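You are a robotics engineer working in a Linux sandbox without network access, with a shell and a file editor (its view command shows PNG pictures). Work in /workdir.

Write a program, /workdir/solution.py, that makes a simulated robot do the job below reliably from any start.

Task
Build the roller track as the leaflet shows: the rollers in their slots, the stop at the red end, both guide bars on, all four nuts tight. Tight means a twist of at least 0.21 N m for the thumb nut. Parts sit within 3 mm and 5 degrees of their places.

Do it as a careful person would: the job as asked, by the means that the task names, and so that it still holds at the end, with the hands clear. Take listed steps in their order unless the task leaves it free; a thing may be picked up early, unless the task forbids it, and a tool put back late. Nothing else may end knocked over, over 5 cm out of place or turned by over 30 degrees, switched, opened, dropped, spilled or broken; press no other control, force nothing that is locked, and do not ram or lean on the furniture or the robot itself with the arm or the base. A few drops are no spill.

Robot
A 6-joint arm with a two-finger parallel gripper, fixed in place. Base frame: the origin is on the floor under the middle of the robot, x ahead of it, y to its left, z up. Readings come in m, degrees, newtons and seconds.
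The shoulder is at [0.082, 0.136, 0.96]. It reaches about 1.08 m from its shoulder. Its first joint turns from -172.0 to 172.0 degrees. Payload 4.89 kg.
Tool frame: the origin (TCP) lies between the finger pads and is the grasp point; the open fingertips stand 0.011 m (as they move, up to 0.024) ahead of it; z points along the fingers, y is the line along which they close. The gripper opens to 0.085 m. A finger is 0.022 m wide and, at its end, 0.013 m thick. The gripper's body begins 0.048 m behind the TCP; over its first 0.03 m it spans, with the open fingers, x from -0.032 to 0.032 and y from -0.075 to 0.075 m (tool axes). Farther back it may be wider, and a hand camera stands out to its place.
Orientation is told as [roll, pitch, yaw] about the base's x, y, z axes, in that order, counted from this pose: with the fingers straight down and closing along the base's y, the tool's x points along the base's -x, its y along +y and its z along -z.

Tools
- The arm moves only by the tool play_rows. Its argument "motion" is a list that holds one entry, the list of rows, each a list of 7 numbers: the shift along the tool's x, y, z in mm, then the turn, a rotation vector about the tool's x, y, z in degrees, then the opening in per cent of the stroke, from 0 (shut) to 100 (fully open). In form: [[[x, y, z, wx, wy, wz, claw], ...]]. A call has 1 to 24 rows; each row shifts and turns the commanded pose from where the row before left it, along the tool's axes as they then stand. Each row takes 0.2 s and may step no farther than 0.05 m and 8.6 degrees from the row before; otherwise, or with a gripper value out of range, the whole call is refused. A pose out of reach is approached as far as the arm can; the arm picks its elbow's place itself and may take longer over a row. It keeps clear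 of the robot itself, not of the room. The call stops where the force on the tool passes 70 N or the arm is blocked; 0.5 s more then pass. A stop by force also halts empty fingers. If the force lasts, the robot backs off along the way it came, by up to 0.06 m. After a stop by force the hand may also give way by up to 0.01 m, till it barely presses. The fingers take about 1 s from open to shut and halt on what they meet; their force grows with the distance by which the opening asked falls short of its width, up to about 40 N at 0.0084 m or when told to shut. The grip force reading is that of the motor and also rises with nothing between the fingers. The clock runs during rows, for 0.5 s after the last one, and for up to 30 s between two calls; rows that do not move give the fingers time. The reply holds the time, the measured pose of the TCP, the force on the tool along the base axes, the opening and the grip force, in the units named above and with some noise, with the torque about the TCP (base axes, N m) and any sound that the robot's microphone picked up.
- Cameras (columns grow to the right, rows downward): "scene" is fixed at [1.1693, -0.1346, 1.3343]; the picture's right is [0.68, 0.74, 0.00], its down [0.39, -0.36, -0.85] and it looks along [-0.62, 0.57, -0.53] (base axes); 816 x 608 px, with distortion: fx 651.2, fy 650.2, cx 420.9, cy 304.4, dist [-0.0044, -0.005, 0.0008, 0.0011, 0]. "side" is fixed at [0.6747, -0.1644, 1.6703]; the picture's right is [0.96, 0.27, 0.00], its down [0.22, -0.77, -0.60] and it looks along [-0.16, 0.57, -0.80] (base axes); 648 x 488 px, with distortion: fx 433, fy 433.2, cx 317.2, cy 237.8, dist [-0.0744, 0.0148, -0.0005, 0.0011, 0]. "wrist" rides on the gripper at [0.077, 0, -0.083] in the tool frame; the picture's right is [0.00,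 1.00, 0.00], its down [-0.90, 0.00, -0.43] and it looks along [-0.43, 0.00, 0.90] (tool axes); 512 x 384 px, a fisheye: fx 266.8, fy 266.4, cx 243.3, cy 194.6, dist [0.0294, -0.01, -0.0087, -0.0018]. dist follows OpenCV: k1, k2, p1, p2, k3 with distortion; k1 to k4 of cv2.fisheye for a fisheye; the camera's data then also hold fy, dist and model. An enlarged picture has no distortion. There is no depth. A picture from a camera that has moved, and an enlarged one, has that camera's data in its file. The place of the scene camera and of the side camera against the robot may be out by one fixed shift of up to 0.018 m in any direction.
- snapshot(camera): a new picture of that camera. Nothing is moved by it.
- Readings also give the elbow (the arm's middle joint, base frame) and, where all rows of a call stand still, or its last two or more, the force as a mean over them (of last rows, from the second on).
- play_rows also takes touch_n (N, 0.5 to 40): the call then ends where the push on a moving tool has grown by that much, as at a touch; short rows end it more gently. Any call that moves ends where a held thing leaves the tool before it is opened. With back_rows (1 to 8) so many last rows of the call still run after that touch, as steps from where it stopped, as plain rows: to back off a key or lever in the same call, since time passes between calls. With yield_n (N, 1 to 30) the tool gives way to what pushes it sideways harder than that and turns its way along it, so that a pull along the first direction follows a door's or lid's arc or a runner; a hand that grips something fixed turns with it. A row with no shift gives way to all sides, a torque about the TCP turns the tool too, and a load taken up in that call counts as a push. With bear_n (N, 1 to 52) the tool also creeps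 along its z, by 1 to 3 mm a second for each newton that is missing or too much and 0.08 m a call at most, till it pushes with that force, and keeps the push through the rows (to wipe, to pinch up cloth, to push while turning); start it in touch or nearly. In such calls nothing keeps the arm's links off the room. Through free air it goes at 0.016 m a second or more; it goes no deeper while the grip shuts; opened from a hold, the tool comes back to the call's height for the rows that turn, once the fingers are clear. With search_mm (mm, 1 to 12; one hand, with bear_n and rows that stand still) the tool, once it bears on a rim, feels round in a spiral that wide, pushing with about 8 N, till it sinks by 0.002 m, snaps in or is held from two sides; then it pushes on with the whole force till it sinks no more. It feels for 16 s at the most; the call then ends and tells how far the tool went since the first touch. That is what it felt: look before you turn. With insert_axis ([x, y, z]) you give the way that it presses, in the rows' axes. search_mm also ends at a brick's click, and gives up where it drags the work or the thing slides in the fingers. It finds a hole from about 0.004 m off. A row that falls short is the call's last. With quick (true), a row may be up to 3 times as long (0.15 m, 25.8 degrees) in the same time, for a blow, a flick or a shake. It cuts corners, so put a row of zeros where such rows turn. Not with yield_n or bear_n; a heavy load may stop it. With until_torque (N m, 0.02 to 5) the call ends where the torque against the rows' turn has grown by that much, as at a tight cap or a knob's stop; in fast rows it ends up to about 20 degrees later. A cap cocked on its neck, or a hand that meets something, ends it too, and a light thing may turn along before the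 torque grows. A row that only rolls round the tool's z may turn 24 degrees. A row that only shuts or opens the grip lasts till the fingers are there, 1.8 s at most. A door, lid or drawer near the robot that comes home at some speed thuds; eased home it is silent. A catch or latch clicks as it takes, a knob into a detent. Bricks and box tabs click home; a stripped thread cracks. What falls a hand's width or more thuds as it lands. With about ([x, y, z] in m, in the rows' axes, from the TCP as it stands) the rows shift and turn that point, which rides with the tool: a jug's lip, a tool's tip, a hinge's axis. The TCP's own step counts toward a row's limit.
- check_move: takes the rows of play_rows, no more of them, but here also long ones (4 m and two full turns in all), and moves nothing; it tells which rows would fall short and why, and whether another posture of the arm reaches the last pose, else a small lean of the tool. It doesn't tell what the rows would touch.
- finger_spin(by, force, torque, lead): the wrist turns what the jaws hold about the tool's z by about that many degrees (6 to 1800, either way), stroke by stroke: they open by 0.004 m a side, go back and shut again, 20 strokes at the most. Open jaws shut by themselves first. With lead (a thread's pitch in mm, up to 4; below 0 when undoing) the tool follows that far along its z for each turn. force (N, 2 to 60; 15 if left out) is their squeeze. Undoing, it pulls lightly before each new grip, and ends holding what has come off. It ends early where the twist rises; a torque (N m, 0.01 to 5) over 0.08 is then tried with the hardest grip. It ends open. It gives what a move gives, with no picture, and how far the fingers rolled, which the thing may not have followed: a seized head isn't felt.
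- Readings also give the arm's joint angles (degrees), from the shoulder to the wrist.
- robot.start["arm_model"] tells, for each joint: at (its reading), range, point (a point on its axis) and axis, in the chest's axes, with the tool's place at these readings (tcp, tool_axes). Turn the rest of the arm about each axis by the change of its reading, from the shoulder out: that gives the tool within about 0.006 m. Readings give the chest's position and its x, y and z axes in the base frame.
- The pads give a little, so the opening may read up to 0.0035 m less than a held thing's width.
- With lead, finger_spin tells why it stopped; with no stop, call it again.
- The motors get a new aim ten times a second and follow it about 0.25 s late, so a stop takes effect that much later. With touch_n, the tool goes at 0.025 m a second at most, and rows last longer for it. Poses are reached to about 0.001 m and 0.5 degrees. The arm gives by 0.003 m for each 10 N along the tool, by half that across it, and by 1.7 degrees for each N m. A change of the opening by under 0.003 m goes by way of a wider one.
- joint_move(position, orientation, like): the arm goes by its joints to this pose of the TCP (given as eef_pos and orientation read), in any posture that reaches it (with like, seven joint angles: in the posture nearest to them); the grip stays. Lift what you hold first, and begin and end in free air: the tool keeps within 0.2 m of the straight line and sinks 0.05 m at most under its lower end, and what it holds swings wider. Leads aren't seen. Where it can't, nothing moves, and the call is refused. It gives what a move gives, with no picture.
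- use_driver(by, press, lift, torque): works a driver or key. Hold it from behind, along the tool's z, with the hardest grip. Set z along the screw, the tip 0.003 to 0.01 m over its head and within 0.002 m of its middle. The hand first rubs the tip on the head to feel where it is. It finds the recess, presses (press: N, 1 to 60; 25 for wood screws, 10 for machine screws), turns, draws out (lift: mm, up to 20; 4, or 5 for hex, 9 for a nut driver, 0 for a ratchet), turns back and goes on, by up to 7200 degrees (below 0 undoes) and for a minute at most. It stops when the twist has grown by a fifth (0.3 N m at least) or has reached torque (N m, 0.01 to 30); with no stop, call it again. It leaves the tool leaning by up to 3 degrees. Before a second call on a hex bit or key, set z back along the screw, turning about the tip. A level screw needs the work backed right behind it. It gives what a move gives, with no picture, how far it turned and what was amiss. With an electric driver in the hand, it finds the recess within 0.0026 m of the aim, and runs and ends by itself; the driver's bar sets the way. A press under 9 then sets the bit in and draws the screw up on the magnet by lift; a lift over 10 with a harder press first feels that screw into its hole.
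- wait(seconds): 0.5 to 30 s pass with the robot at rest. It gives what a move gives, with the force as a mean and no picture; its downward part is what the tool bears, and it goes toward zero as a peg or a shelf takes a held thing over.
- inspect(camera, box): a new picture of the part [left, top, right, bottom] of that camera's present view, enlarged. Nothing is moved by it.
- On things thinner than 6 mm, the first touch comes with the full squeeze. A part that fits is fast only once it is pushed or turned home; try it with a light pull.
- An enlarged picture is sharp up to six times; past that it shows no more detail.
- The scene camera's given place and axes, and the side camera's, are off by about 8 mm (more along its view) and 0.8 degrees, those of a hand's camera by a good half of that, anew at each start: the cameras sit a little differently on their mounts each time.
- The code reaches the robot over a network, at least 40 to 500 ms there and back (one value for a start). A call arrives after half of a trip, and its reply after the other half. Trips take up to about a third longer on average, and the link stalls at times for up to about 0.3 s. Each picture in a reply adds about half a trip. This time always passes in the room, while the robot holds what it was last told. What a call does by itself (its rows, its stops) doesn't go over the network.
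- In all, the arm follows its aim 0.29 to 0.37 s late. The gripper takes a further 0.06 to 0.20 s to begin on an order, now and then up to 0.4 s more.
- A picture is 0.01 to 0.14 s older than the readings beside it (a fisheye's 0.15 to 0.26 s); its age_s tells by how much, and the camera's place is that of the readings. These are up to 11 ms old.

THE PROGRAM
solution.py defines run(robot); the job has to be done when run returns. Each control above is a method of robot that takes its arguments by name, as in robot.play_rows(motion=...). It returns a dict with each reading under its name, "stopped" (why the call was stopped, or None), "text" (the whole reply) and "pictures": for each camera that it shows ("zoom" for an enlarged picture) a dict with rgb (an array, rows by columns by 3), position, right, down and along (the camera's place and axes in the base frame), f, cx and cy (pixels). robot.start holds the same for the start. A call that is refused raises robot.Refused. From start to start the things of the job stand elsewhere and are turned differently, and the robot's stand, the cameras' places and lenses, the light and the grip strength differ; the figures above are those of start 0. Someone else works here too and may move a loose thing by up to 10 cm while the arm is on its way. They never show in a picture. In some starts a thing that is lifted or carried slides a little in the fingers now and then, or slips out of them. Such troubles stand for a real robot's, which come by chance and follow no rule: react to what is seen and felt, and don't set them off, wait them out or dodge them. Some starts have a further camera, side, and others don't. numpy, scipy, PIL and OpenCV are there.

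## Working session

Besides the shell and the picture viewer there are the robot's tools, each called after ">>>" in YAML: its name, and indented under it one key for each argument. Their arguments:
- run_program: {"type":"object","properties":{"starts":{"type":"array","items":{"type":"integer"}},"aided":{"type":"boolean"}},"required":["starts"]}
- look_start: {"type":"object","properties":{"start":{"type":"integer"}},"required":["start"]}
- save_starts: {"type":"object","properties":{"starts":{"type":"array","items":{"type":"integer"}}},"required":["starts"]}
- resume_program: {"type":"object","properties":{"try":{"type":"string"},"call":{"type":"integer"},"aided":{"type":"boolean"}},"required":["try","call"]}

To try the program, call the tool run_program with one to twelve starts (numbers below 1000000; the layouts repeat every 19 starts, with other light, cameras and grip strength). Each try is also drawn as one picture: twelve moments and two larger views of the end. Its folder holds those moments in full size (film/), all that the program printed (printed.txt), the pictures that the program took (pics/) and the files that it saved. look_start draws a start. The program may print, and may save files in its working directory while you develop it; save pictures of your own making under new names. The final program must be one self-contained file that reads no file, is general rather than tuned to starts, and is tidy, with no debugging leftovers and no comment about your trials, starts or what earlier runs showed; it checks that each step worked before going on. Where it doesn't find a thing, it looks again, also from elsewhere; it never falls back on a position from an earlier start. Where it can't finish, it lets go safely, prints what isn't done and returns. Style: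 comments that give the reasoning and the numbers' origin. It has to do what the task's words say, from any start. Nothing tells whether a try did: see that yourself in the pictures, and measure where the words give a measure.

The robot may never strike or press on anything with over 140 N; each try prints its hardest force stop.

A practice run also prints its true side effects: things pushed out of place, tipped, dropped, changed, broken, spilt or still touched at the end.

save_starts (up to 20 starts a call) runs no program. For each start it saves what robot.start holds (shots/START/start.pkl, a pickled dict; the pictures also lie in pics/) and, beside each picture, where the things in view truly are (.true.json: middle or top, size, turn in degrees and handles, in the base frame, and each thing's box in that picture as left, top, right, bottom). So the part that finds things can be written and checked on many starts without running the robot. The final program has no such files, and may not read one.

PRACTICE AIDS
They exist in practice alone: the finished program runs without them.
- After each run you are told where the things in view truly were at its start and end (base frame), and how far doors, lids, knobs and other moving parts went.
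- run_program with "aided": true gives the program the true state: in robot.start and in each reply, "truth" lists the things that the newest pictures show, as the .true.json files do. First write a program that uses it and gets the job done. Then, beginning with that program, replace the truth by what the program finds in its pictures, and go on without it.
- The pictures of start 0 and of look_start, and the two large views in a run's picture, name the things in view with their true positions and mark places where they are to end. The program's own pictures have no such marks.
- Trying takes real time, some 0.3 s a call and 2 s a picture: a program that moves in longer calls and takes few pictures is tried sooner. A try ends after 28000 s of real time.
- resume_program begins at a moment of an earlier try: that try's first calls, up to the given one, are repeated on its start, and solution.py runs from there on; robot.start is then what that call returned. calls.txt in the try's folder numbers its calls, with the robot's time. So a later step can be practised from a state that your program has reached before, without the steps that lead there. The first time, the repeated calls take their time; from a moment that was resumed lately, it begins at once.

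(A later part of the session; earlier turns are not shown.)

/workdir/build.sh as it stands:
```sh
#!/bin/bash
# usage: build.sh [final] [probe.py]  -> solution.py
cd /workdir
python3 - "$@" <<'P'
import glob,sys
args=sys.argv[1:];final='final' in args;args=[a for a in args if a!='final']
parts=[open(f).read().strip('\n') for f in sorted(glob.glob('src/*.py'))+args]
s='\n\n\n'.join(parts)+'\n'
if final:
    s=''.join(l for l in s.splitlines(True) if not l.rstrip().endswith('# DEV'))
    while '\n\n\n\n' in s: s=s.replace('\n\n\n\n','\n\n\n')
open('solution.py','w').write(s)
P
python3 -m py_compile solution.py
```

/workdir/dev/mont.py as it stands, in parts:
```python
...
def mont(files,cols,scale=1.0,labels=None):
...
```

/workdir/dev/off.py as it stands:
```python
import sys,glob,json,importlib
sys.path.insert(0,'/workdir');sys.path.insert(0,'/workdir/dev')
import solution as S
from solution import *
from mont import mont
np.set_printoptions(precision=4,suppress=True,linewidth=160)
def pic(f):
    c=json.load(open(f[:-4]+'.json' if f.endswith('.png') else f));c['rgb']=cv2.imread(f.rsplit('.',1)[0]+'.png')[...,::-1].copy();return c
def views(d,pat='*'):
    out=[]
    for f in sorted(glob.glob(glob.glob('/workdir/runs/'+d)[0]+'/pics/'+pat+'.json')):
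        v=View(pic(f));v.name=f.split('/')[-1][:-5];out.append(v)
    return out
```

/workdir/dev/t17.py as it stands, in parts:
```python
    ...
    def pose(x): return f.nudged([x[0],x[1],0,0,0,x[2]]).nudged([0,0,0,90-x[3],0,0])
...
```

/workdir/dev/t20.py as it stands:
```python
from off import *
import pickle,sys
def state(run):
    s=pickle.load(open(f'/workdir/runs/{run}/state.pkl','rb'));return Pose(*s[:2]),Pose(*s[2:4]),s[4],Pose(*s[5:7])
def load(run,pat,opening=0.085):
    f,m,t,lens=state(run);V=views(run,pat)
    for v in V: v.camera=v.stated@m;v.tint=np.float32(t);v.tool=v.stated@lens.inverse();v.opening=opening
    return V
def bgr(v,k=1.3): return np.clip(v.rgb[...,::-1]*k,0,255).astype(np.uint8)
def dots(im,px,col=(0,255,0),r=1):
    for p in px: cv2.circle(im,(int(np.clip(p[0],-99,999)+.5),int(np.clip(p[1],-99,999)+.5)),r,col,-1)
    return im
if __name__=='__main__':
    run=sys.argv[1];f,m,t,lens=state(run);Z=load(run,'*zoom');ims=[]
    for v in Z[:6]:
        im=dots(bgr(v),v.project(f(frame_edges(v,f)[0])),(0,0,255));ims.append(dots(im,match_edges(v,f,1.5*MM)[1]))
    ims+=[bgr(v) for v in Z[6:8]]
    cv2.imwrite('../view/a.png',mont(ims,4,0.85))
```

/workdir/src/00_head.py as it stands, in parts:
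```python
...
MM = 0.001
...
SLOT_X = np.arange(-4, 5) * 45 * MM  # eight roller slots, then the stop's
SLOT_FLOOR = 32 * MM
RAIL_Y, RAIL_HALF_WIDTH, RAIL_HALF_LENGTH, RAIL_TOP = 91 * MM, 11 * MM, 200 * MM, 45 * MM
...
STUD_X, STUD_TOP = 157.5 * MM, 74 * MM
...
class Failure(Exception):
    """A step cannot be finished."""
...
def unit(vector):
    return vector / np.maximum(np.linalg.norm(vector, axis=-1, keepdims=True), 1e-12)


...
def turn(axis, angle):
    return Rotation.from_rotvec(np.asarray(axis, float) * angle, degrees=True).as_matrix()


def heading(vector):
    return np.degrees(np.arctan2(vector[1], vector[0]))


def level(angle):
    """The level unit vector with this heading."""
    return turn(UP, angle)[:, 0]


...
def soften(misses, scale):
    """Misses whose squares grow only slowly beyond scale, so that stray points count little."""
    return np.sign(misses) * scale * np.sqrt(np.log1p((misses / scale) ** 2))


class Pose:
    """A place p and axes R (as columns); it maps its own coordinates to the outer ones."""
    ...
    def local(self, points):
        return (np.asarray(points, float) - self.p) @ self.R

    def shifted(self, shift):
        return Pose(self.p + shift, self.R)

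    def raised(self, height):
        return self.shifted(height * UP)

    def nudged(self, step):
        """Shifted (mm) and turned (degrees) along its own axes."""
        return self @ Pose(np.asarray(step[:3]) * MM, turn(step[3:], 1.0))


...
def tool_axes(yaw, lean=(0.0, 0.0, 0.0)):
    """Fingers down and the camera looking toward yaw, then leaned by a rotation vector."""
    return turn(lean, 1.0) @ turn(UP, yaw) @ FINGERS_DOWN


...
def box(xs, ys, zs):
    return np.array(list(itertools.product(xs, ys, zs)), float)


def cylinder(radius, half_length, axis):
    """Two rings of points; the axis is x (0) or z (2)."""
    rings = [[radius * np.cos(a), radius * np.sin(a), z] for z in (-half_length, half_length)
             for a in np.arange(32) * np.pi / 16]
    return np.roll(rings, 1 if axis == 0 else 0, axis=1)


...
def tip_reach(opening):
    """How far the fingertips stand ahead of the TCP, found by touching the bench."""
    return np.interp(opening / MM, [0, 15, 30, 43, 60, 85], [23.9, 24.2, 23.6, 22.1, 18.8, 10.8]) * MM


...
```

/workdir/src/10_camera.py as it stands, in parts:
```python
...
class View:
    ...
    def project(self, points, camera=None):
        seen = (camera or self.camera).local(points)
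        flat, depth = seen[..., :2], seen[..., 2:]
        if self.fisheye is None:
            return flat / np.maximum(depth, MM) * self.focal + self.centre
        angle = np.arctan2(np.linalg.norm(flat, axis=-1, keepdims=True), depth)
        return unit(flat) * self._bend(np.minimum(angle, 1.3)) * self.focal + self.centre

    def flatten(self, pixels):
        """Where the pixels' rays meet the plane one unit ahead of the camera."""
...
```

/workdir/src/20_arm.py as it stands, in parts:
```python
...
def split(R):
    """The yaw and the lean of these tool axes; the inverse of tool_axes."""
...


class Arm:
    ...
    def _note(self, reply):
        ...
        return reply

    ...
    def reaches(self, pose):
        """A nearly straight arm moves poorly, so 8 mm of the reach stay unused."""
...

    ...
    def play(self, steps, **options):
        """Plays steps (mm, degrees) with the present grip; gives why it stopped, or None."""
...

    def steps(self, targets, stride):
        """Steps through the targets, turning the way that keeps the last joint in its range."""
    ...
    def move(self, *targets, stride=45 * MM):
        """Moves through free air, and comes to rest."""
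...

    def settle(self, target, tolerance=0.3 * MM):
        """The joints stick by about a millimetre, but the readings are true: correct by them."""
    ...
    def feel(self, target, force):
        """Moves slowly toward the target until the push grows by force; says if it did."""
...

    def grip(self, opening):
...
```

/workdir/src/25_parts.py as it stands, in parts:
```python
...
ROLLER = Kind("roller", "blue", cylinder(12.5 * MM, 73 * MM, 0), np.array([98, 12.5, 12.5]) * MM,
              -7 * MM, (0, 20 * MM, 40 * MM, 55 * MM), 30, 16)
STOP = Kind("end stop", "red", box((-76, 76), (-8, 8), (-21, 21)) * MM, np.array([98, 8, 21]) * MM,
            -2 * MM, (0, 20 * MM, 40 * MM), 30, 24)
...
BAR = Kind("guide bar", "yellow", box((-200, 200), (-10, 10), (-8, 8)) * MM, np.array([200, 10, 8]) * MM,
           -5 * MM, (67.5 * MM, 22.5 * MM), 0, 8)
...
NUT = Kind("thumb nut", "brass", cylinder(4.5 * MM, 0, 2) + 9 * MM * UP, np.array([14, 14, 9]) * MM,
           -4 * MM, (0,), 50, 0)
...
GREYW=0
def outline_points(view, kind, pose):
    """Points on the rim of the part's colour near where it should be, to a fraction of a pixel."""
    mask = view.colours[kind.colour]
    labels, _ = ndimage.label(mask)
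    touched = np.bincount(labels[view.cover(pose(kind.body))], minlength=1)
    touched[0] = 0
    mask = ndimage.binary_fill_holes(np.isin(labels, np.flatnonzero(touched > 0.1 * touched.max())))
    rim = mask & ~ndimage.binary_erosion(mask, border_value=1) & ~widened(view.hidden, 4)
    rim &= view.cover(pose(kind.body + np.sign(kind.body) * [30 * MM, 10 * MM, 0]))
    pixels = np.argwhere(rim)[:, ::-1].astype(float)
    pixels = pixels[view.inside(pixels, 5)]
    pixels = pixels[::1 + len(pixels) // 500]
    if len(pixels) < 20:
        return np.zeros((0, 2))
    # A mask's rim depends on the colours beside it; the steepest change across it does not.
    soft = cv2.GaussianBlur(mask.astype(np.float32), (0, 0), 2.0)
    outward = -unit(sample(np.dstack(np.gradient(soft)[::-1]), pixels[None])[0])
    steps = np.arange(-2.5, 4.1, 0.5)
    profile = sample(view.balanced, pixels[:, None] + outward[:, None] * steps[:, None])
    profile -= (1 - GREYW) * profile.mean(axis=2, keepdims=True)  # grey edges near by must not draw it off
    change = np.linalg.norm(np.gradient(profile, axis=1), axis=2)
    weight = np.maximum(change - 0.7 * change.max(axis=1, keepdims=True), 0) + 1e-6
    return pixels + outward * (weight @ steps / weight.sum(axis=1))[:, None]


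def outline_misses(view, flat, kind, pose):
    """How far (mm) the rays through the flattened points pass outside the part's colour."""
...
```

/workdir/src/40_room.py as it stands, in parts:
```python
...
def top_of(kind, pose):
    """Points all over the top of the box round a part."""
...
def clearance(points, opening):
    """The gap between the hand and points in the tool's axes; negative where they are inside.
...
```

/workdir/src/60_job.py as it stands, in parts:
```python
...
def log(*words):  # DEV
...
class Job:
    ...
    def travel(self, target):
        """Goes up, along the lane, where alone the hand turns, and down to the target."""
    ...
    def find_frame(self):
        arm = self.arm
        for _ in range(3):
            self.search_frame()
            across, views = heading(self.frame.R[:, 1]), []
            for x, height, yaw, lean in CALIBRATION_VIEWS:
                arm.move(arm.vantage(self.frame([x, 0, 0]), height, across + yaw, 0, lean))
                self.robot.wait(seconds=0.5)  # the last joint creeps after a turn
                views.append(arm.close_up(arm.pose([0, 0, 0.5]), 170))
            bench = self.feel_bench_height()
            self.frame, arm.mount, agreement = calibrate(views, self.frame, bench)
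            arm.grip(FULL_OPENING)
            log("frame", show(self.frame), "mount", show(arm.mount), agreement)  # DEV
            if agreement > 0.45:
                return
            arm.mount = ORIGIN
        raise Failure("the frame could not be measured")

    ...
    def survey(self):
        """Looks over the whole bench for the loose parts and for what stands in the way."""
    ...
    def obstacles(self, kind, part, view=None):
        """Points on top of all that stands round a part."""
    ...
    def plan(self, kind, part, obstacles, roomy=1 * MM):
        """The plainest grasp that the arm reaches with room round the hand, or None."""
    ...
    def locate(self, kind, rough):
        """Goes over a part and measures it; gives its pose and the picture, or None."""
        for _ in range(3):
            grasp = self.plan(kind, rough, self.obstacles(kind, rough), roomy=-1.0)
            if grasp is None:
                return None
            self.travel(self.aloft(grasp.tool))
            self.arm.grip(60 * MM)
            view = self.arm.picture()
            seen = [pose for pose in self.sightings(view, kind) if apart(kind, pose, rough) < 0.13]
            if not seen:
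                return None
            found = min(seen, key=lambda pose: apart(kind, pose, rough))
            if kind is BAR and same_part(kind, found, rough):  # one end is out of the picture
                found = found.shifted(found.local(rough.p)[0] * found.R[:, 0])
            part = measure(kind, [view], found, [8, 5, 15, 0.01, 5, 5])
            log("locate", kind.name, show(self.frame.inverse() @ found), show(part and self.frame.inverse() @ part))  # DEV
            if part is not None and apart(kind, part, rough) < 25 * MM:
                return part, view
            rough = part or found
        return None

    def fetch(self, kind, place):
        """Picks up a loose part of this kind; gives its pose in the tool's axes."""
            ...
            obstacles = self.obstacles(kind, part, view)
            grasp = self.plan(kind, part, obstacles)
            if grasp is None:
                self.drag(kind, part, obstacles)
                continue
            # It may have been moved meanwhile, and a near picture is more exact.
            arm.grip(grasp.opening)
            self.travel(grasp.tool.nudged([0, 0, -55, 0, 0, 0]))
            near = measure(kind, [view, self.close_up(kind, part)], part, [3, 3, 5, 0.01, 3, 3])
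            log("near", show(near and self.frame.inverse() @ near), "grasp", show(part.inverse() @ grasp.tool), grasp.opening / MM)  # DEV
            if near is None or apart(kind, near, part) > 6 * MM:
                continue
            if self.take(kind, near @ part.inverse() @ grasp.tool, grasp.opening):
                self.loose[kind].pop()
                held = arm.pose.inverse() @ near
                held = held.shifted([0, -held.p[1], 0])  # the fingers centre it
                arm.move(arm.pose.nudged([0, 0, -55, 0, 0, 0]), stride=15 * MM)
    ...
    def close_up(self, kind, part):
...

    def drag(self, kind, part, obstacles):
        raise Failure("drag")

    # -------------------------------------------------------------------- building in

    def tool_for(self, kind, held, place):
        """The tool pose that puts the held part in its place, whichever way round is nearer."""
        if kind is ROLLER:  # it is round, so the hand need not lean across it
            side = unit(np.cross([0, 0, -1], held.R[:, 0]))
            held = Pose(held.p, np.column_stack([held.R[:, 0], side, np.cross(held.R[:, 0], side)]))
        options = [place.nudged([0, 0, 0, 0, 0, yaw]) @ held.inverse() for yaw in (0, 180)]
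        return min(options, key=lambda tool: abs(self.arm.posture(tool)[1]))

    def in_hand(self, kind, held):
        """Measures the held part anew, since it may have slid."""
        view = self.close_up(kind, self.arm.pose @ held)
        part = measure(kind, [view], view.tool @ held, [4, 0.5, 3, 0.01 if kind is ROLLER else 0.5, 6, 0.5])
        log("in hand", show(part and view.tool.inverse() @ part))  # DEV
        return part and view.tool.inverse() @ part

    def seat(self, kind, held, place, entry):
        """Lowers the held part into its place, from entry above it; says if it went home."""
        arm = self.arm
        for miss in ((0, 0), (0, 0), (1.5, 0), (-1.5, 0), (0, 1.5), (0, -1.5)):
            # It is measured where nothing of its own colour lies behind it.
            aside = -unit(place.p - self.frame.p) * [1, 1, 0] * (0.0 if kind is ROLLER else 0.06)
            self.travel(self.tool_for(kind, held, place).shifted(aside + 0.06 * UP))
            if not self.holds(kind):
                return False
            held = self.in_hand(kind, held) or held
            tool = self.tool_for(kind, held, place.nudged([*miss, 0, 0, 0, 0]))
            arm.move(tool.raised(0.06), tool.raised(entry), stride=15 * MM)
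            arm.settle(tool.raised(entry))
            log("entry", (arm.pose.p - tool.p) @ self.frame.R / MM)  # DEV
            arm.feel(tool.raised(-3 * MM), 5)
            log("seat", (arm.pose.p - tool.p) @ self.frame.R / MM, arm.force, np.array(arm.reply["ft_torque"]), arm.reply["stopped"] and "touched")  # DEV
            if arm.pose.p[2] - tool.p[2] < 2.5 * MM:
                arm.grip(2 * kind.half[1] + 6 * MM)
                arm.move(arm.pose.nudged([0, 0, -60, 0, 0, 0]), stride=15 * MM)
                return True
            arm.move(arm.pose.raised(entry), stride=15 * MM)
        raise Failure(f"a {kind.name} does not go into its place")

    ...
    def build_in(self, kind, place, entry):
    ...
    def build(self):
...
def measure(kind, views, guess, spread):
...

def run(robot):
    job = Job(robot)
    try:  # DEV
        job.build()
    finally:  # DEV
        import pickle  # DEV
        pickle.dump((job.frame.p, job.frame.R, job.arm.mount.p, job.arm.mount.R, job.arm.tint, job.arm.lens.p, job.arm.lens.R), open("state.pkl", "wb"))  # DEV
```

```bash
cd /workdir && python3 - <<'E'
s=open('src/25_parts.py').read()
s=s.replace("GREYW=0\n","").replace("(1 - GREYW) *","0.8 *")
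open('src/25_parts.py','w').write(s)
s=open('src/60_job.py').read()
s=s.replace("if arm.pose.p[2] - tool.p[2] < 2.5 * MM:","if arm.pose.p[2] - tool.p[2] < 4 * MM:")
s=s.replace('''def run(robot):
    job = Job(robot)
    try:  # DEV
        job.build()
    finally:  # DEV
        import pickle  # DEV
        pickle.dump((job.frame.p, job.frame.R, job.arm.mount.p, job.arm.mount.R, job.arm.tint, job.arm.lens.p, job.arm.lens.R), open("state.pkl", "wb"))  # DEV''','''def run(robot):
    Job(robot).build()''')
s=s.replace('''            if agreement > 0.45:
''','''            import pickle  # DEV
            pickle.dump((self.frame.p, self.frame.R, arm.mount.p, arm.mount.R, arm.tint, arm.lens.p, arm.lens.R), open("state.pkl", "wb"))  # DEV
            if agreement > 0.45:
''')
open('src/60_job.py','w').write(s)
E
cat > dev/p_nut.py <<'E'
def run(robot):
    job=Job(robot);arm=job.arm
    job.find_frame();job.survey();F=job.frame
    try:
        job.build_in(STOP, F.nudged([SLOT_X[-1] / MM, 0, SLOT_FLOOR / MM + 21, 0, 0, 90]), 17 * MM)
        for y in (-RAIL_Y, RAIL_Y):
            job.build_in(BAR, F.nudged([0, y / MM, RAIL_TOP / MM + 8, 0, 0, 0]), 33 * MM)
        place=F.nudged([-157.5,-91,74+9,0,0,0])
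        held=job.fetch(NUT,place)
        tool=Pose(place.p,tool_axes(heading(F.R[:,1])));tool=tool.shifted(-tool.R@held.p)
        job.travel(tool.raised(0.02))
        held=job.in_hand(NUT,held) or held
        tool=Pose(place.p,tool.R);tool=tool.shifted(-tool.R@held.p)
        arm.move(tool.raised(0.004));arm.settle(tool.raised(0.004))
        arm.feel(tool.raised(-0.008),4)
        log('touch',(arm.pose.p-tool.p)@F.R/MM,arm.force,arm.reply['text'])
        job.close_up(NUT,place)
        for k in range(4):
            r=arm._note(robot.finger_spin(by=1800,force=15,torque=0.3,lead=1.0))
            log('spin',(arm.pose.p-tool.p)@F.R/MM,split(arm.pose.R)[0],{k:v for k,v in r.items() if k!='pictures'})
            job.close_up(NUT,place)
    except Failure as e: print(e)
E
./build.sh dev/p_nut.py
```

```text
(no output)
```

>>> run_program:
  starts: [4]
  aided: true

```text
start 4: the program ran to its end; ended at 172 s after 105 calls; force stops 0; side effects: none; picture: runs/014_start4/film.png
truly, at the start (base frame, m): track roller middle [0.142, 0.779, 0.766], turned -59.0 degrees; track roller middle [0.171, 0.731, 0.766], turned -59.0 degrees; track roller middle [0.199, 0.683, 0.766], turned -59.0 degrees; track roller middle [0.228, 0.635, 0.766], turned -59.0 degrees; track roller middle [0.6, 0.267, 0.766], turned -45.0 degrees; track roller middle [0.64, 0.228, 0.766], turned -45.0 degrees; track roller middle [0.679, 0.188, 0.766], turned -45.0 degrees; track roller middle [0.719, 0.149, 0.766], turned -45.0 degrees; end stop middle [0.323, 0.849, 0.761], turned 30.0 degrees; guide bar middle [0.649, 0.607, 0.748], turned 138.0 degrees; guide bar middle [0.52, 0.565, 0.748], turned -43.0 degrees; thumb nut middle [0.732, 0.411, 0.749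], turned -50.0 degrees; thumb nut middle [0.736, 0.345, 0.749], turned -146.0 degrees; thumb nut middle [0.653, 0.513, 0.749], turned -176.0 degrees; thumb nut middle [0.842, 0.506, 0.749], turned 163.0 degrees; roller holder middle [0.185, 0.707, 0.755], turned -59.0 degrees
truly, at the end (base frame, m): track roller middle [0.142, 0.779, 0.766], turned -59.0 degrees; track roller middle [0.171, 0.731, 0.766], turned -59.0 degrees; track roller middle [0.199, 0.683, 0.766], turned -59.0 degrees; track roller middle [0.228, 0.635, 0.766], turned -59.0 degrees; track roller middle [0.6, 0.267, 0.766], turned -45.0 degrees; track roller middle [0.64, 0.228, 0.766], turned -45.0 degrees; track roller middle [0.679, 0.188, 0.766], turned -45.0 degrees; track roller middle [0.719, 0.149, 0.766], turned -45.0 degrees; end stop middle [0.549, 0.351, 0.793], turned -45.0 degrees; guide bar middle [0.357, 0.413, 0.793], turned 135.0 degrees; guide bar middle [0.52, 0.565, 0.748], turned -43.0 degrees; thumb nut middle [0.732, 0.411, 0.749], turned -50.0 degrees; thumb nut middle [0.736, 0.345, 0.749], turned -146.0 degrees; thumb nut middle [0.653, 0.513, 0.749], turned -176.0 degrees; thumb nut middle [0.842, 0.506, 0.749], turned 163.0 degrees; leaflet middle [0.713, 0.768, 0.873], turned -39.0 degrees
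drag
```

```bash
cd /workdir && cat runs/014_start4/log.txt | cut -c1-900 | head -70
```

```text
frame [420.5 476.6 740. ] [  0.   0. -45.] mount [-2.1 -4.7 -9.8] [ 0.1  0.5 -0. ] 0.58
survey [8, 1, 2, 4] end -0.54 [  5.7 381.3 133.5] [64.   0.   5.8]
locate end stop [-339.1  195.6   21. ] [  0.    0.  165.2] [-330.   193.8   21.9] [  0.   -3.4 165.1]
near [-329.9  193.6   21.4] [  0.   -2.8 165.1] grasp [ 0.   0.  21.7] [180.   0. 180.] 28.0
take: miss [-0.18  0.76 -0.13] [0.1 0.1 0.2] None
lifted [-0.3  0.  21.9] [-179.8   -0.4 -179.7] 15.7 [-0.1  -0.04 -1.23] [-0.05 -0.01 -0.01]
in hand [-2.2 -0.  24.9] [-179.9   -2.7 -179.9]
entry [ 0.13 -0.16 17.63]
seat [-0.3   1.39 -2.07] [ 0.3  1.  -1.1] [ 0.16 -0.08  0.06] None
sits end stop 4513 1.0
locate guide bar [ 72.  253.9   8. ] [0. 0. 3.] [ 69.8 253.1   9.5] [-0.   0.7  2.9]
near [ 70.3 253.4   8.3] [-0.   0.3  2.9] grasp [-67.5  -0.   18.4] [180.   0. 180.] 32.0
take: miss [-1.88  1.72 -0.02] [ 0.4  0.  -1.2] None
lifted [-67.8   0.   18.1] [180.   -0.2 180. ] 20.1 [-0.31 -0.16 -0.79] [0.04 0.06 0.03]
in hand [-67.5   0.1  18.3] [180.    1.2 179.8]
entry [-0.44  0.05 32.97]
seat [ 0.9   0.54 -0.93] [-0.5 -0.1 -0.3] [-0.17 -0.21  0.03] touched
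sits guide bar 11084 0.99
locate guide bar [  9.5 131.5   8. ] [0.  0.  1.8] [  8.1 130.3   1.8] [-0.  -2.5  2.1]
```

```bash
cd /workdir/dev; ls ../runs/014_start4/pics | grep png | tr '\n' ' '; cat > t23.py <<'E'
from t20 import *
run='014_start4'
f,m,t,lens=state(run);Z=load(run,'*zoom',0.016)[9:];W=load(run,'*wrist',0.06);ims=[]
Z[0].opening=.028;Z[2].opening=.022
P=[f.nudged([-329.9,193.6,21,0,0,165.1]),Z[1].tool@Pose([0,0,.0217],turn((1,0,0),180)@turn((0,0,1),180)),f.nudged([180,0,53,0,0,90])]
for v,g in zip([W[-3]]+Z[:3],[P[0]]+P):
    im=bgr(v);im[v.hidden]=im[v.hidden]//2+60;dots(im,outline_points(v,STOP,g),r=0);dots(im,v.project(g(STOP.body)),(255,255,0),1);im=cv2.copyMakeBorder(im,0,512-im.shape[0],0,0,0);ims.append(im[20:500,150:370])
cv2.imwrite('../view/a.png',mont(ims,4,2.0))
E
python3 t23.py
```

```text
000_scene.png 000_side.png 000_wrist.png 002_wrist.png 005_wrist.png 008_zoom.png 012_zoom.png 015_zoom.png 019_zoom.png 023_zoom.png 026_zoom.png 030_zoom.png 033_zoom.png 037_zoom.png 046_wrist.png 049_wrist.png 052_wrist.png 054_wrist.png 057_wrist.png 061_wrist.png 064_zoom.png 081_zoom.png 093_zoom.png 097_wrist.png 100_zoom.png 113_zoom.png 125_zoom.png 128_wrist.png 
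```

View /workdir/view/a.png

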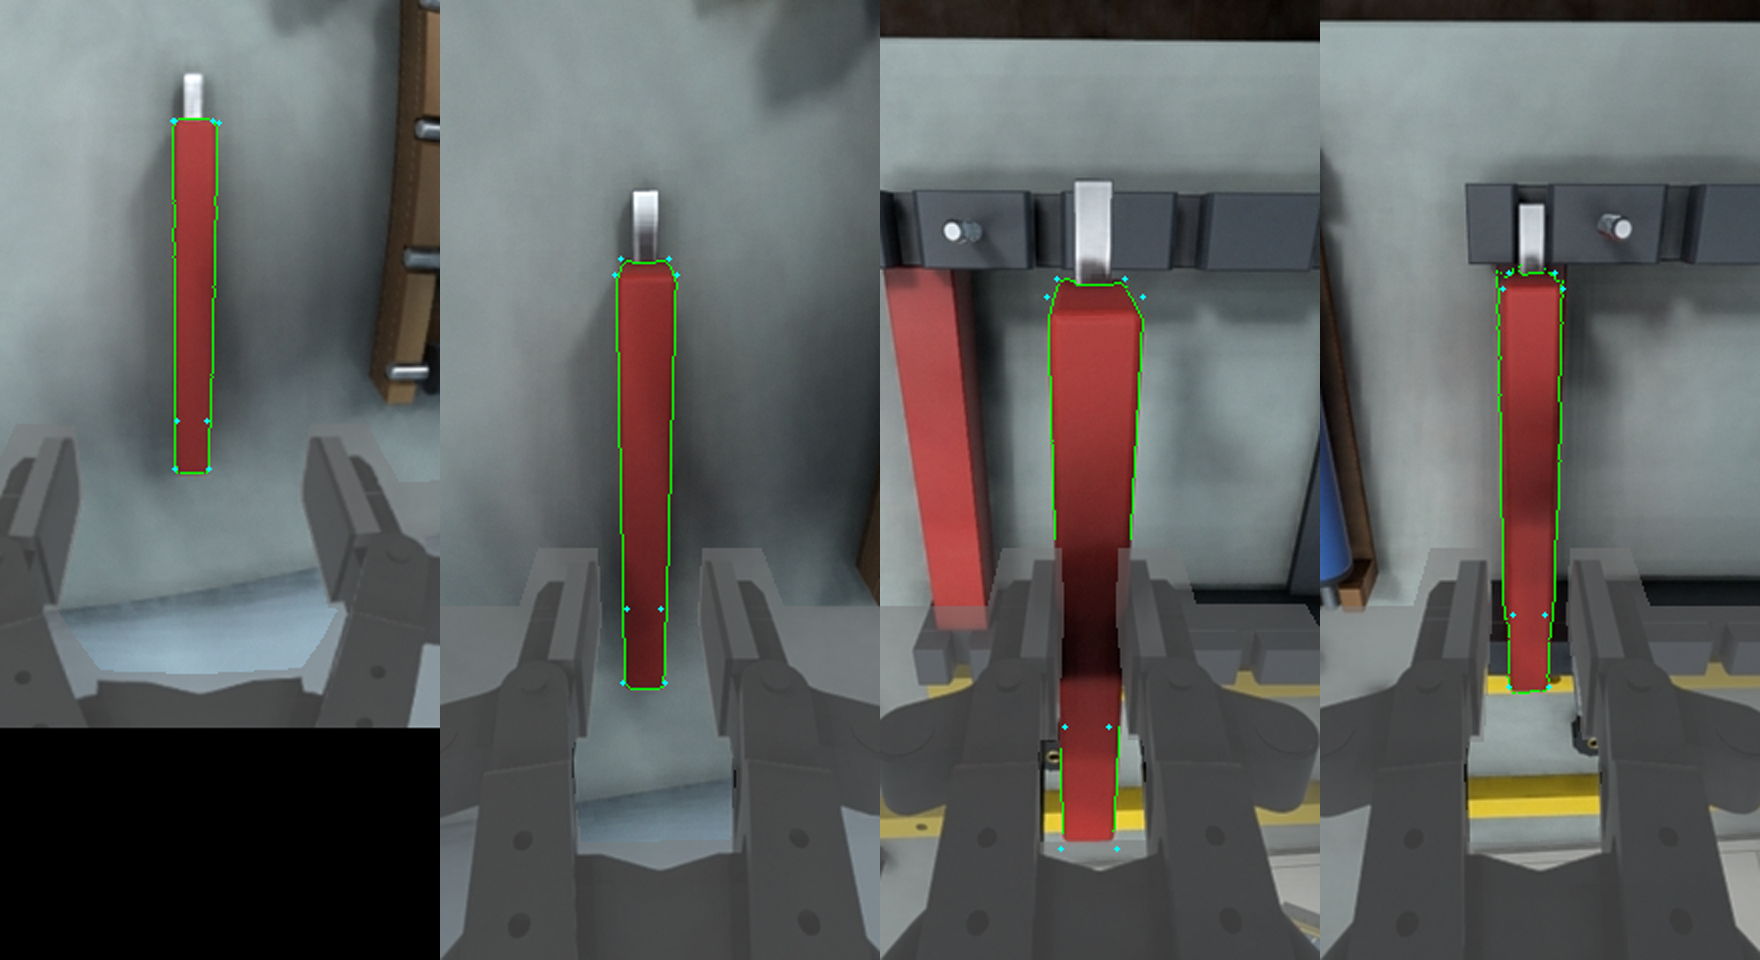

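```bash
cd /workdir/dev; cat > t30.py <<'E'
from t20 import *
run='014_start4'
f,m,t,lens=state(run);Z=load(run,'*zoom',0.016)[9:];W=load(run,'*wrist',0.06);ims=[]
Z[0].opening=.028;Z[2].opening=.022
def rbox(h,b):
    d=unit(box((0,1),(0,1),(0,1))[1:]);return np.vstack([s*(np.array(h)-b+b*d) for s in box((-1,1),(-1,1),(-1,1))])*MM
A=f.nudged([-329.9,193.6,21,0,0,165.1]);H=Z[1].tool@Pose([0,0,.0217],turn((1,0,0),180)@turn((0,0,1),180))
V=[W[-3],Z[0],Z[1]];O=[v.flatten(outline_points(v,STOP,g)) for v,g in zip(V,(A,A,H))]
def res(x,b):
    S.STOP.body=rbox([x[0],x[1],21],b);a=A.nudged([x[2],x[3],0,0,0,x[4]]);h=H.nudged([x[5],x[6],x[7],0,x[8],x[9]])
    return np.concatenate([soften(outline_misses(v,o,STOP,p),.4) for v,o,p in zip(V,O,(a,a,h))])
for b in (0.01,1,1.5,2,3):
    r=least_squares(res,[77,8,0,0,0,0,0,0,0,0.],args=(b,),diff_step=None);print(b,r.cost.round(1),r.x.round(2))
Z[3].opening=.032;Z[4].opening=.02;Z[5].opening=.026
A=f.nudged([70.3,253.4,8,0,0,2.9]);H=Z[4].tool@Pose([-.0675,0,.0184],turn((1,0,0),180)@turn((0,0,1),180));P=f.nudged([0,-91,53,0,0,0])
for v,g in zip([W[-2],Z[3],Z[4],Z[5]],(A,A,H,P)):
    im=bgr(v);im[v.hidden]=im[v.hidden]//2+60;dots(im,outline_points(v,BAR,g),r=0);dots(im,v.project(g(BAR.body)),(255,0,0),1);dots(im,v.project(g(box((-STUD_X,STUD_X),(0,),(.008,)))),(0,0,255),1);im=cv2.copyMakeBorder(im,0,512-im.shape[0],0,0,0);ims.append(im[0:500,150:370])
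cv2.imwrite('../view/a.png',mont(ims,4,1.6))
E
python3 t30.py
```

```text
0.01 16.2 [77.2   7.76  2.05 -0.01  0.08  3.26 -0.1  -1.68  3.03 -0.06]
1 16.2 [77.62  7.82  2.18  0.01  0.07  3.13 -0.09 -1.09  2.83 -0.06]
1.5 16.6 [77.92  7.84  2.15  0.02  0.08  3.12 -0.08 -0.81  2.77 -0.06]
2 17.0 [78.28  7.86  2.11  0.02  0.08  3.18 -0.08 -0.53  2.7  -0.06]
3 19.3 [78.8   7.92  2.39  0.04  0.08  3.06 -0.06 -0.11  2.65 -0.06]
```

View /workdir/view/a.png

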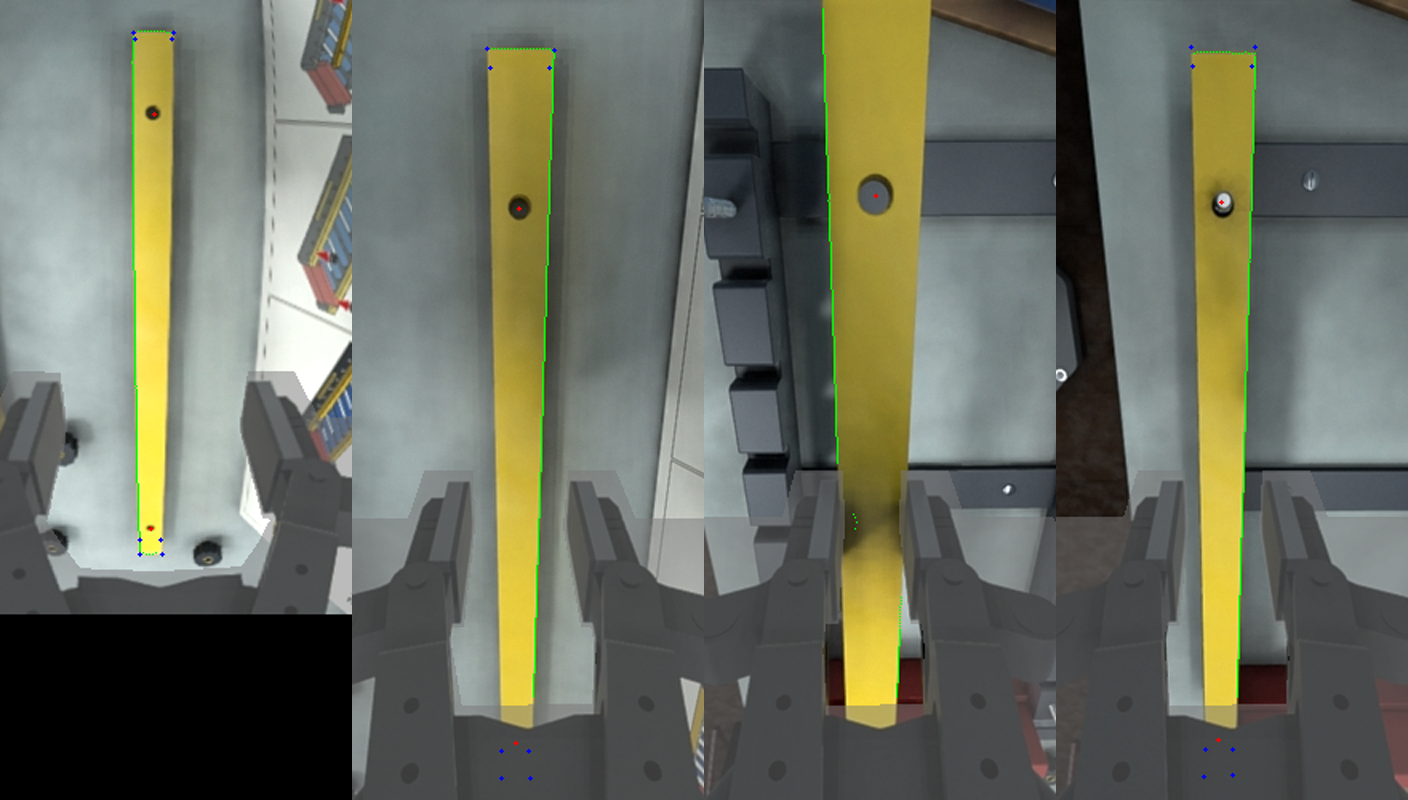

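```bash
cd /workdir && python3 - <<'E'
s=open('src/00_head.py').read()
s=s.replace('''def cylinder(''','''def rounded_box(half, radius):
    corner = np.asarray(half) - radius + radius * unit(box((0, 1), (0, 1), (0, 1))[1:])
    return np.vstack([signs * corner for signs in box((-1, 1), (-1, 1), (-1, 1))])


def cylinder(''')
open('src/00_head.py','w').write(s)
s=open('src/25_parts.py').read()
s=s.replace('box((-76, 76), (-8, 8), (-21, 21)) * MM','rounded_box((78, 7.9, 21), 1.8) * MM')
open('src/25_parts.py','w').write(s)
s=open('src/60_job.py').read()
s=s.replace('''    def drag(self, kind, part, obstacles):
        raise Failure("drag")
''','''    def drag(self, kind, part, obstacles):
        """Slides a part that has no room for the fingers into the open, by pressing on its top."""
        arm, top = self.arm, top_of(kind, part)
        ways = [level(heading(part.R[:, 1]) + angle) for angle in range(0, 360, 30 if kind is NUT else 180)]
        tall = obstacles[obstacles[:, 2] > top[:, 2].max() + 10 * MM]
        for distance, way in itertools.product(np.arange(10, 61, 5) * MM, ways):
            shift = way * (distance + 8 * MM)  # the pads give before the part follows
            gaps = np.abs(part.shifted(shift).local(tall)[:, :2]) - kind.half[:2]
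            grasp = self.plan(kind, part.shifted(way * distance), obstacles, roomy=4 * MM)
            if grasp is None or gaps.max(axis=1).min(initial=1.0) < 5 * MM:
                continue
            # The shut fingers are narrowest along the tool's x.
            for aside, yaw in itertools.product((0, 4 * MM, 8 * MM), (0, 180)):
                tool = Pose([*part.p[:2], top[:, 2].max() + tip_reach(0.0)] + aside * way,
                            tool_axes(heading(way) + yaw))
                if arm.reaches(tool.raised(0.03)) and clearance(tool.local(obstacles), 0.0) > 2 * MM:
                    arm.grip(0.0)
                    self.travel(tool.raised(0.05))
                    arm.settle(tool.raised(0.035), 0.6 * MM)
                    if arm.feel(tool.raised(-4 * MM), 3):
                        arm.play(arm.steps([arm.pose.shifted(shift)], 4 * MM), bear_n=8)
                    log("drag", shift @ self.frame.R / MM, (arm.pose.p - tool.p) @ self.frame.R / MM, arm.force, arm.reply["text"][:300])  # DEV
                    arm.move(arm.pose.raised(0.05), stride=15 * MM)
                    return
''')
s=s.replace('''            part = measure(kind, [view], found, [8, 5, 15, 0.01, 5, 5])
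''','''            part = measure(kind, [view], found, [8, 5, 15, 0.01, 5, 5] if kind is ROLLER else [8, 5, 0.1, 0.01, 0.05, 5])
''').replace('''part, [3, 3, 5, 0.01, 3, 3])''','''part, [3, 3, 5, 0.01, 3, 3] if kind is ROLLER else [3, 3, 0.1, 0.01, 0.05, 3])''')
open('src/60_job.py','w').write(s)
E
./build.sh dev/p_nut.py
```

```text
(no output)
```

>>> run_program:
  starts: [4]
  aided: true

```text
start 4: the program ran to its end; ended at 448 s after 283 calls; force stops 0; side effects: none; picture: runs/015_start4/film.png
truly, at the start (base frame, m): track roller middle [0.142, 0.779, 0.766], turned -59.0 degrees; track roller middle [0.171, 0.731, 0.766], turned -59.0 degrees; track roller middle [0.199, 0.683, 0.766], turned -59.0 degrees; track roller middle [0.228, 0.635, 0.766], turned -59.0 degrees; track roller middle [0.6, 0.267, 0.766], turned -45.0 degrees; track roller middle [0.64, 0.228, 0.766], turned -45.0 degrees; track roller middle [0.679, 0.188, 0.766], turned -45.0 degrees; track roller middle [0.719, 0.149, 0.766], turned -45.0 degrees; end stop middle [0.323, 0.849, 0.761], turned 30.0 degrees; guide bar middle [0.649, 0.607, 0.748], turned 138.0 degrees; guide bar middle [0.52, 0.565, 0.748], turned -43.0 degrees; thumb nut middle [0.732, 0.411, 0.749], turned -50.0 degrees; thumb nut middle [0.736, 0.345, 0.749], turned -146.0 degrees; thumb nut middle [0.653, 0.513, 0.749], turned -176.0 degrees; thumb nut middle [0.842, 0.506, 0.749], turned 163.0 degrees; roller holder middle [0.185, 0.707, 0.755], turned -59.0 degrees
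truly, at the end (base frame, m): track roller middle [0.142, 0.779, 0.766], turned -59.0 degrees; track roller middle [0.171, 0.731, 0.766], turned -59.0 degrees; track roller middle [0.199, 0.683, 0.766], turned -59.0 degrees; track roller middle [0.228, 0.635, 0.766], turned -59.0 degrees; track roller middle [0.6, 0.267, 0.766], turned -45.0 degrees; track roller middle [0.64, 0.228, 0.766], turned -45.0 degrees; track roller middle [0.679, 0.188, 0.766], turned -45.0 degrees; track roller middle [0.719, 0.149, 0.766], turned -45.0 degrees; end stop middle [0.548, 0.35, 0.793], turned -45.0 degrees; guide bar middle [0.356, 0.412, 0.793], turned 135.0 degrees; guide bar middle [0.485, 0.541, 0.793], turned -45.0 degrees; thumb nut middle [0.732, 0.411, 0.749], turned -50.0 degrees; thumb nut middle [0.736, 0.345, 0.749], turned -146.0 degrees; thumb nut middle [0.653, 0.513, 0.749], turned -176.0 degrees; thumb nut middle [0.842, 0.506, 0.749], turned 163.0 degrees; roller holder middle [0.659, 0.208, 0.755], turned -45.0 degrees
no thumb nut could be picked up
```

```bash
cd /workdir && cat runs/015_start4/log.txt | cut -c1-1000 | head -70
```

```text
frame [420.6 476.6 740. ] [  0.   0. -45.] mount [-2.1 -4.6 -9.8] [ 0.1  0.5 -0. ] 0.59
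survey [8, 1, 2, 4] end -0.54 [  5.5 381.1 133.5] [64.   0.   5.9]
locate end stop [-339.1  196.1   21. ] [  0.    0.  164.9] [-331.7  194.3   21. ] [ -0.   -0.  165.1]
near [-331.9  194.3   21. ] [  0.   -0.  165.1] grasp [ 0.  -0.  21.7] [180.   0. 180.] 28.0
take: miss [-0.56  1.41  0.37] [-0.6  0.4 -0.8] None
lifted [ 0.4  0.  21.6] [-179.9   -0.2 -179.8] 15.9 [-0.26 -0.08 -1.04] [ 0.05 -0.02  0.03]
in hand [-0.6 -0.  21.6] [-179.9    0.2  180. ]
entry [ 0.23 -0.07 16.53]
seat [-0.48  0.21 -0.07] [-0.6  0.  -0.7] [ 0.07 -0.04 -0.01] touched
sits end stop 4546 1.0
locate guide bar [ 72.1 253.7   8. ] [0.  0.  2.9] [ 69.9 253.1   8. ] [-0.   0.   2.9]
near [ 70.2 253.5   8. ] [0.  0.  2.9] grasp [-67.5   0.   18.4] [180.   0. 180.] 32.0
take: miss [-0.44  1.43 -0.05] [0.2 0.2 0.8] None
lifted [-67.3   0.   18.8] [-179.7   -0.   179.9] 19.8 [ 0.   0.  -1.2] [ 0.05  0.03 -0.01]
in hand [-66.9   0.1  18.7] [-179.7    1.   179.8]
entry [ 0.67  0.18 33.24]
seat [ 0.32 -0.03 -1.06] [-0.9  1.3  2.6] [-0.22 -0.19 -0.01] None
sits guide bar 11094 1.0
locate guide bar [  9.4 131.6   8. ] [0. 0. 2.] [  7.7 130.8   8. ] [-0.   0.   1.9]
drag [-0.78 22.99  0.  ] [-1.1  23.25 -0.19] [-2.  -1.1  9.4] time_s: 185.7
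eef_pos: [0.5342, 0.5808, 0.7797]
orientation: [0.0, -0.1, 46.9]
contact_force: [-2.0, -1.1, 9.4]
ft_torque: [-0.12, 0.07, -0.04]
grip_width: 0.0
finger_force: 20.0
joint angles: [40.5, 47.9, 0.0, 76.8, 124.8, 90.0, -6.5]
elbow: [0.2955, 0.2099, 1.2463]
joints allow a turn about the to
locate guide bar [  4.8 154.8   8. ] [   0.     0.  -179.9] [  7.5 154.9   8. ] [ -0.   0. 180.]
near [  7.4 154.8   8. ] [  -0.    0. -180.] grasp [-67.5  -0.   18.4] [180.   0. 180.] 32.0
take: miss [-0.51  0.04 -7.36] [-0.6  0.8  0. ] touched
locate guide bar [  7.5 154.7   8. ] [0. 0. 0.] [  7.7 154.5   8. ] [ 0.  0. -0.]
near [  7.6 154.8   8. ] [ 0.   0.  -0.1] grasp [-67.5   0.   18.4] [180.   0. 180.] 32.0
take: miss [ 0.7  -0.11 -7.25] [ 0.5 -0.4 -0.1] touched
locate guide bar [  7.7 154.9   8. ] [0.  0.  0.1] [  7.8 154.7   8. ] [ 0.  0. -0.]
near [  7.9 155.    8. ] [ 0.  0. -0.] grasp [-22.5  -0.   18.4] [180.   0. 180.] 32.0
take: miss [ 0.45  1.93 -1.95] [0.7 0.8 0.6] touched
lifted [-21.8   0.   20.2] [-1.799e+02  1.000e-01 -1.797e+02] 20.2 [ 0.15 -0.24 -0.76] [ 0.03  0.04 -0.02]
in hand None
entry [ 3.00e-02 -1.44e+00  3.27e+01]
seat [-0.18  0.04 20.2 ] [ 0.  -0.3 -0.4] [-0.01  0.03  0.  ] touched
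in hand None
entry [-0.33 -0.24 32.3 ]
seat [ 0.38 -0.1   0.  ] [-0.4  0.3  0.8] [-0.17 -0.2   0.  ] touched
sits guide bar 12940 0.99
locate thumb nut [138.9 189.1   9. ] [ 0.  0. 45.] None
locate thumb nut [138.9 189.    9. ] [ 0.  0. 45.] None
locate thumb nut [138.8 189.5   9. ] [ 0.  0. 45.] None
locate thumb nut [266.7 173.    9. ] [ 0.  0. 45.] None
locate thumb nut [266.9 173.    9. ] [ 0.  0. 45.] None
locate thumb nut [266.7 172.8   9. ] [ 0.  0. 45.] None
locate thumb nut [316.  129.5   9. ] [ 0.  0. 45.] None
locate thumb nut [316.3 129.6   9. ] [ 0.  0. 45.] None
locate thumb nut [316.2 129.7   9. ] [ 0.  0. 45.] None
locate thumb nut [278.  317.6   9. ] [ 0.  0. 45.] None
locate thumb nut [277.6 317.9   9. ] [ 0.  0. 45.] None
locate thumb nut [277.9 318.    9. ] [ 0.  0. 45.] None
survey [8, 0, 0, 4] end -0.54 [  4.7 381.9 133.5] [64.   0.   5.8]
locate thumb nut [139.3 189.4   9. ] [ 0.  0. 45.] None
locate thumb nut [139.5 189.5   9. ] [ 0.  0. 45.] None
locate thumb nut [139.7 189.3   9. ] [ 0.  0. 45.] None
locate thumb nut [267.2 173.    9. ] [ 0.  0. 45.] None
locate thumb nut [267.5 173.1   9. ] [ 0.  0. 45.] None
locate thumb nut [267.3 172.9   9. ] [ 0.  0. 45.] None
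locate thumb nut [317.3 129.8   9. ] [ 0.  0. 45.] None
locate thumb nut [316.5 129.7   9. ] [ 0.  0. 45.] None
locate thumb nut [316.9 129.7   9. ] [ 0.  0. 45.] None
locate thumb nut [278.1 317.7   9. ] [ 0.  0. 45.] None
locate thumb nut [277.7 317.8   9. ] [ 0.  0. 45.] None
```

```bash
cd /workdir && cat > dev/p_hand.py <<'E'
def run(robot):
    job=Job(robot);arm=job.arm
    job.find_frame();F=job.frame
    def probe(name,x,y,top,yaw,ds,op):
        arm.grip(op*MM);out=[]
        R=tool_axes(heading(F.R[:,0])+yaw)
        job.travel(Pose(F([x,y-ds[0]*MM,0.11]),R))
        for d in ds:
            T=Pose(F([x,y-d*MM,top+0.03]),R)
            arm.move(T);arm.settle(T,0.5*MM)
            hit=arm.feel(Pose(F([x,y-d*MM,tip_reach(op*MM)+0.003]),R),3)
            q=F.local(arm.pose.p)
            out.append((round((y-q[1])/MM,1),round((q[2]-top)/MM,1),int(hit)))
            arm.move(T)
        log(name,op,[(float(a),float(b),c) for a,b,c in out])
    probe('rail y',0.0675,-0.102,0.045,0,[24,28,32,36,40,44,48,52,56,60,66],32)
    probe('stud y',0.1575,-0.091,0.074,0,[36,44,52,58,64,70,76],32)
    probe('rail +x',0.0675,-0.102,0.045,-90,[9,13,17,21],32)
    probe('stud +x',0.1575,-0.091,0.074,-90,[5,15,25,35,45],32)
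E
./build.sh dev/p_hand.py
```

```text
(no output)
```

>>> run_program:
  starts: [4]
  aided: true

```text
start 4: the program ran to its end; ended at 319 s after 194 calls; force stops 0; side effects: none; picture: runs/016_start4/film.png
truly, at the start (base frame, m): track roller middle [0.142, 0.779, 0.766], turned -59.0 degrees; track roller middle [0.171, 0.731, 0.766], turned -59.0 degrees; track roller middle [0.199, 0.683, 0.766], turned -59.0 degrees; track roller middle [0.228, 0.635, 0.766], turned -59.0 degrees; track roller middle [0.6, 0.267, 0.766], turned -45.0 degrees; track roller middle [0.64, 0.228, 0.766], turned -45.0 degrees; track roller middle [0.679, 0.188, 0.766], turned -45.0 degrees; track roller middle [0.719, 0.149, 0.766], turned -45.0 degrees; end stop middle [0.323, 0.849, 0.761], turned 30.0 degrees; guide bar middle [0.649, 0.607, 0.748], turned 138.0 degrees; guide bar middle [0.52, 0.565, 0.748], turned -43.0 degrees; thumb nut middle [0.732, 0.411, 0.749], turned -50.0 degrees; thumb nut middle [0.736, 0.345, 0.749], turned -146.0 degrees; thumb nut middle [0.653, 0.513, 0.749], turned -176.0 degrees; thumb nut middle [0.842, 0.506, 0.749], turned 163.0 degrees; roller holder middle [0.185, 0.707, 0.755], turned -59.0 degrees
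truly, at the end (base frame, m): track roller middle [0.142, 0.779, 0.766], turned -59.0 degrees; track roller middle [0.171, 0.731, 0.766], turned -59.0 degrees; track roller middle [0.199, 0.683, 0.766], turned -59.0 degrees; track roller middle [0.228, 0.635, 0.766], turned -59.0 degrees; track roller middle [0.6, 0.267, 0.766], turned -45.0 degrees; track roller middle [0.64, 0.228, 0.766], turned -45.0 degrees; track roller middle [0.679, 0.188, 0.766], turned -45.0 degrees; track roller middle [0.719, 0.149, 0.766], turned -45.0 degrees; end stop middle [0.323, 0.849, 0.761], turned 30.0 degrees; guide bar middle [0.649, 0.607, 0.748], turned 138.0 degrees; guide bar middle [0.52, 0.565, 0.748], turned -43.0 degrees; thumb nut middle [0.732, 0.411, 0.749], turned -50.0 degrees; thumb nut middle [0.736, 0.345, 0.749], turned -146.0 degrees; thumb nut middle [0.653, 0.513, 0.749], turned -176.0 degrees; thumb nut middle [0.842, 0.506, 0.749], turned 163.0 degrees; roller holder middle [0.659, 0.208, 0.755], turned -45.0 degrees
```

```bash
cd /workdir && cat runs/016_start4/log.txt | cut -c1-1000 | head -70; cd dev;  cat > t23.py <<'E'
from t20 import *
run='015_start4'
f,m,t,lens=state(run);W=load(run,'*wrist',0.06);ims=[]
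print([v.name for v in W])
for v in W[11:14]+W[14:15]: ims.append(bgr(v))
cv2.imwrite('../view/a.png',mont(ims,4,0.9))
E
python3 t23.py
```

```text
frame [420.5 476.5 739.9] [  0.   0. -45.] mount [-2.1 -4.4 -9.7] [ 0.1  0.5 -0. ] 0.64
rail y 32 [(24.8, 21.0, 1), (29.0, 7.0, 1), (32.8, -9.4, 1), (37.4, -9.8, 1), (41.5, -9.8, 1), (43.9, -9.8, 1), (47.4, -9.8, 1), (52.5, -12.3, 1), (55.2, -18.5, 0), (60.4, -19.3, 0), (66.3, -18.1, 0)]
stud y 32 [(36.4, -7.2, 1), (45.3, -9.5, 1), (51.3, -10.1, 1), (58.6, -38.9, 1), (63.6, -41.6, 1), (70.7, -46.7, 0), (74.7, -48.3, 0)]
rail +x 32 [(8.4, 23.4, 1), (13.7, -17.5, 1), (17.8, -17.4, 0), (21.0, -17.9, 0)]
stud +x 32 [(4.8, -5.6, 1), (15.0, -5.8, 1), (25.8, -46.7, 1), (35.3, -47.8, 0), (45.1, -48.2, 0)]
['000_wrist', '002_wrist', '005_wrist', '046_wrist', '049_wrist', '051_wrist', '054_wrist', '056_wrist', '060_wrist', '094_wrist', '125_wrist', '140_wrist', '154_wrist', '164_wrist', '206_wrist', '209_wrist', '213_wrist', '216_wrist', '219_wrist', '222_wrist', '226_wrist', '229_wrist', '232_wrist', '235_wrist', '239_wrist', '242_wrist', '245_wrist', '247_wrist', '249_wrist', '252_wrist', '254_wrist', '257_wrist', '260_wrist', '263_wrist', '267_wrist', '270_wrist', '273_wrist', '276_wrist', '279_wrist', '282_wrist', '286_wrist', '289_wrist', '292_wrist', '295_wrist', '297_wrist', '300_wrist', '302_wrist', '304_wrist', '307_wrist', '310_wrist', '313_wrist', '317_wrist', '320_wrist', '323_wrist']
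```

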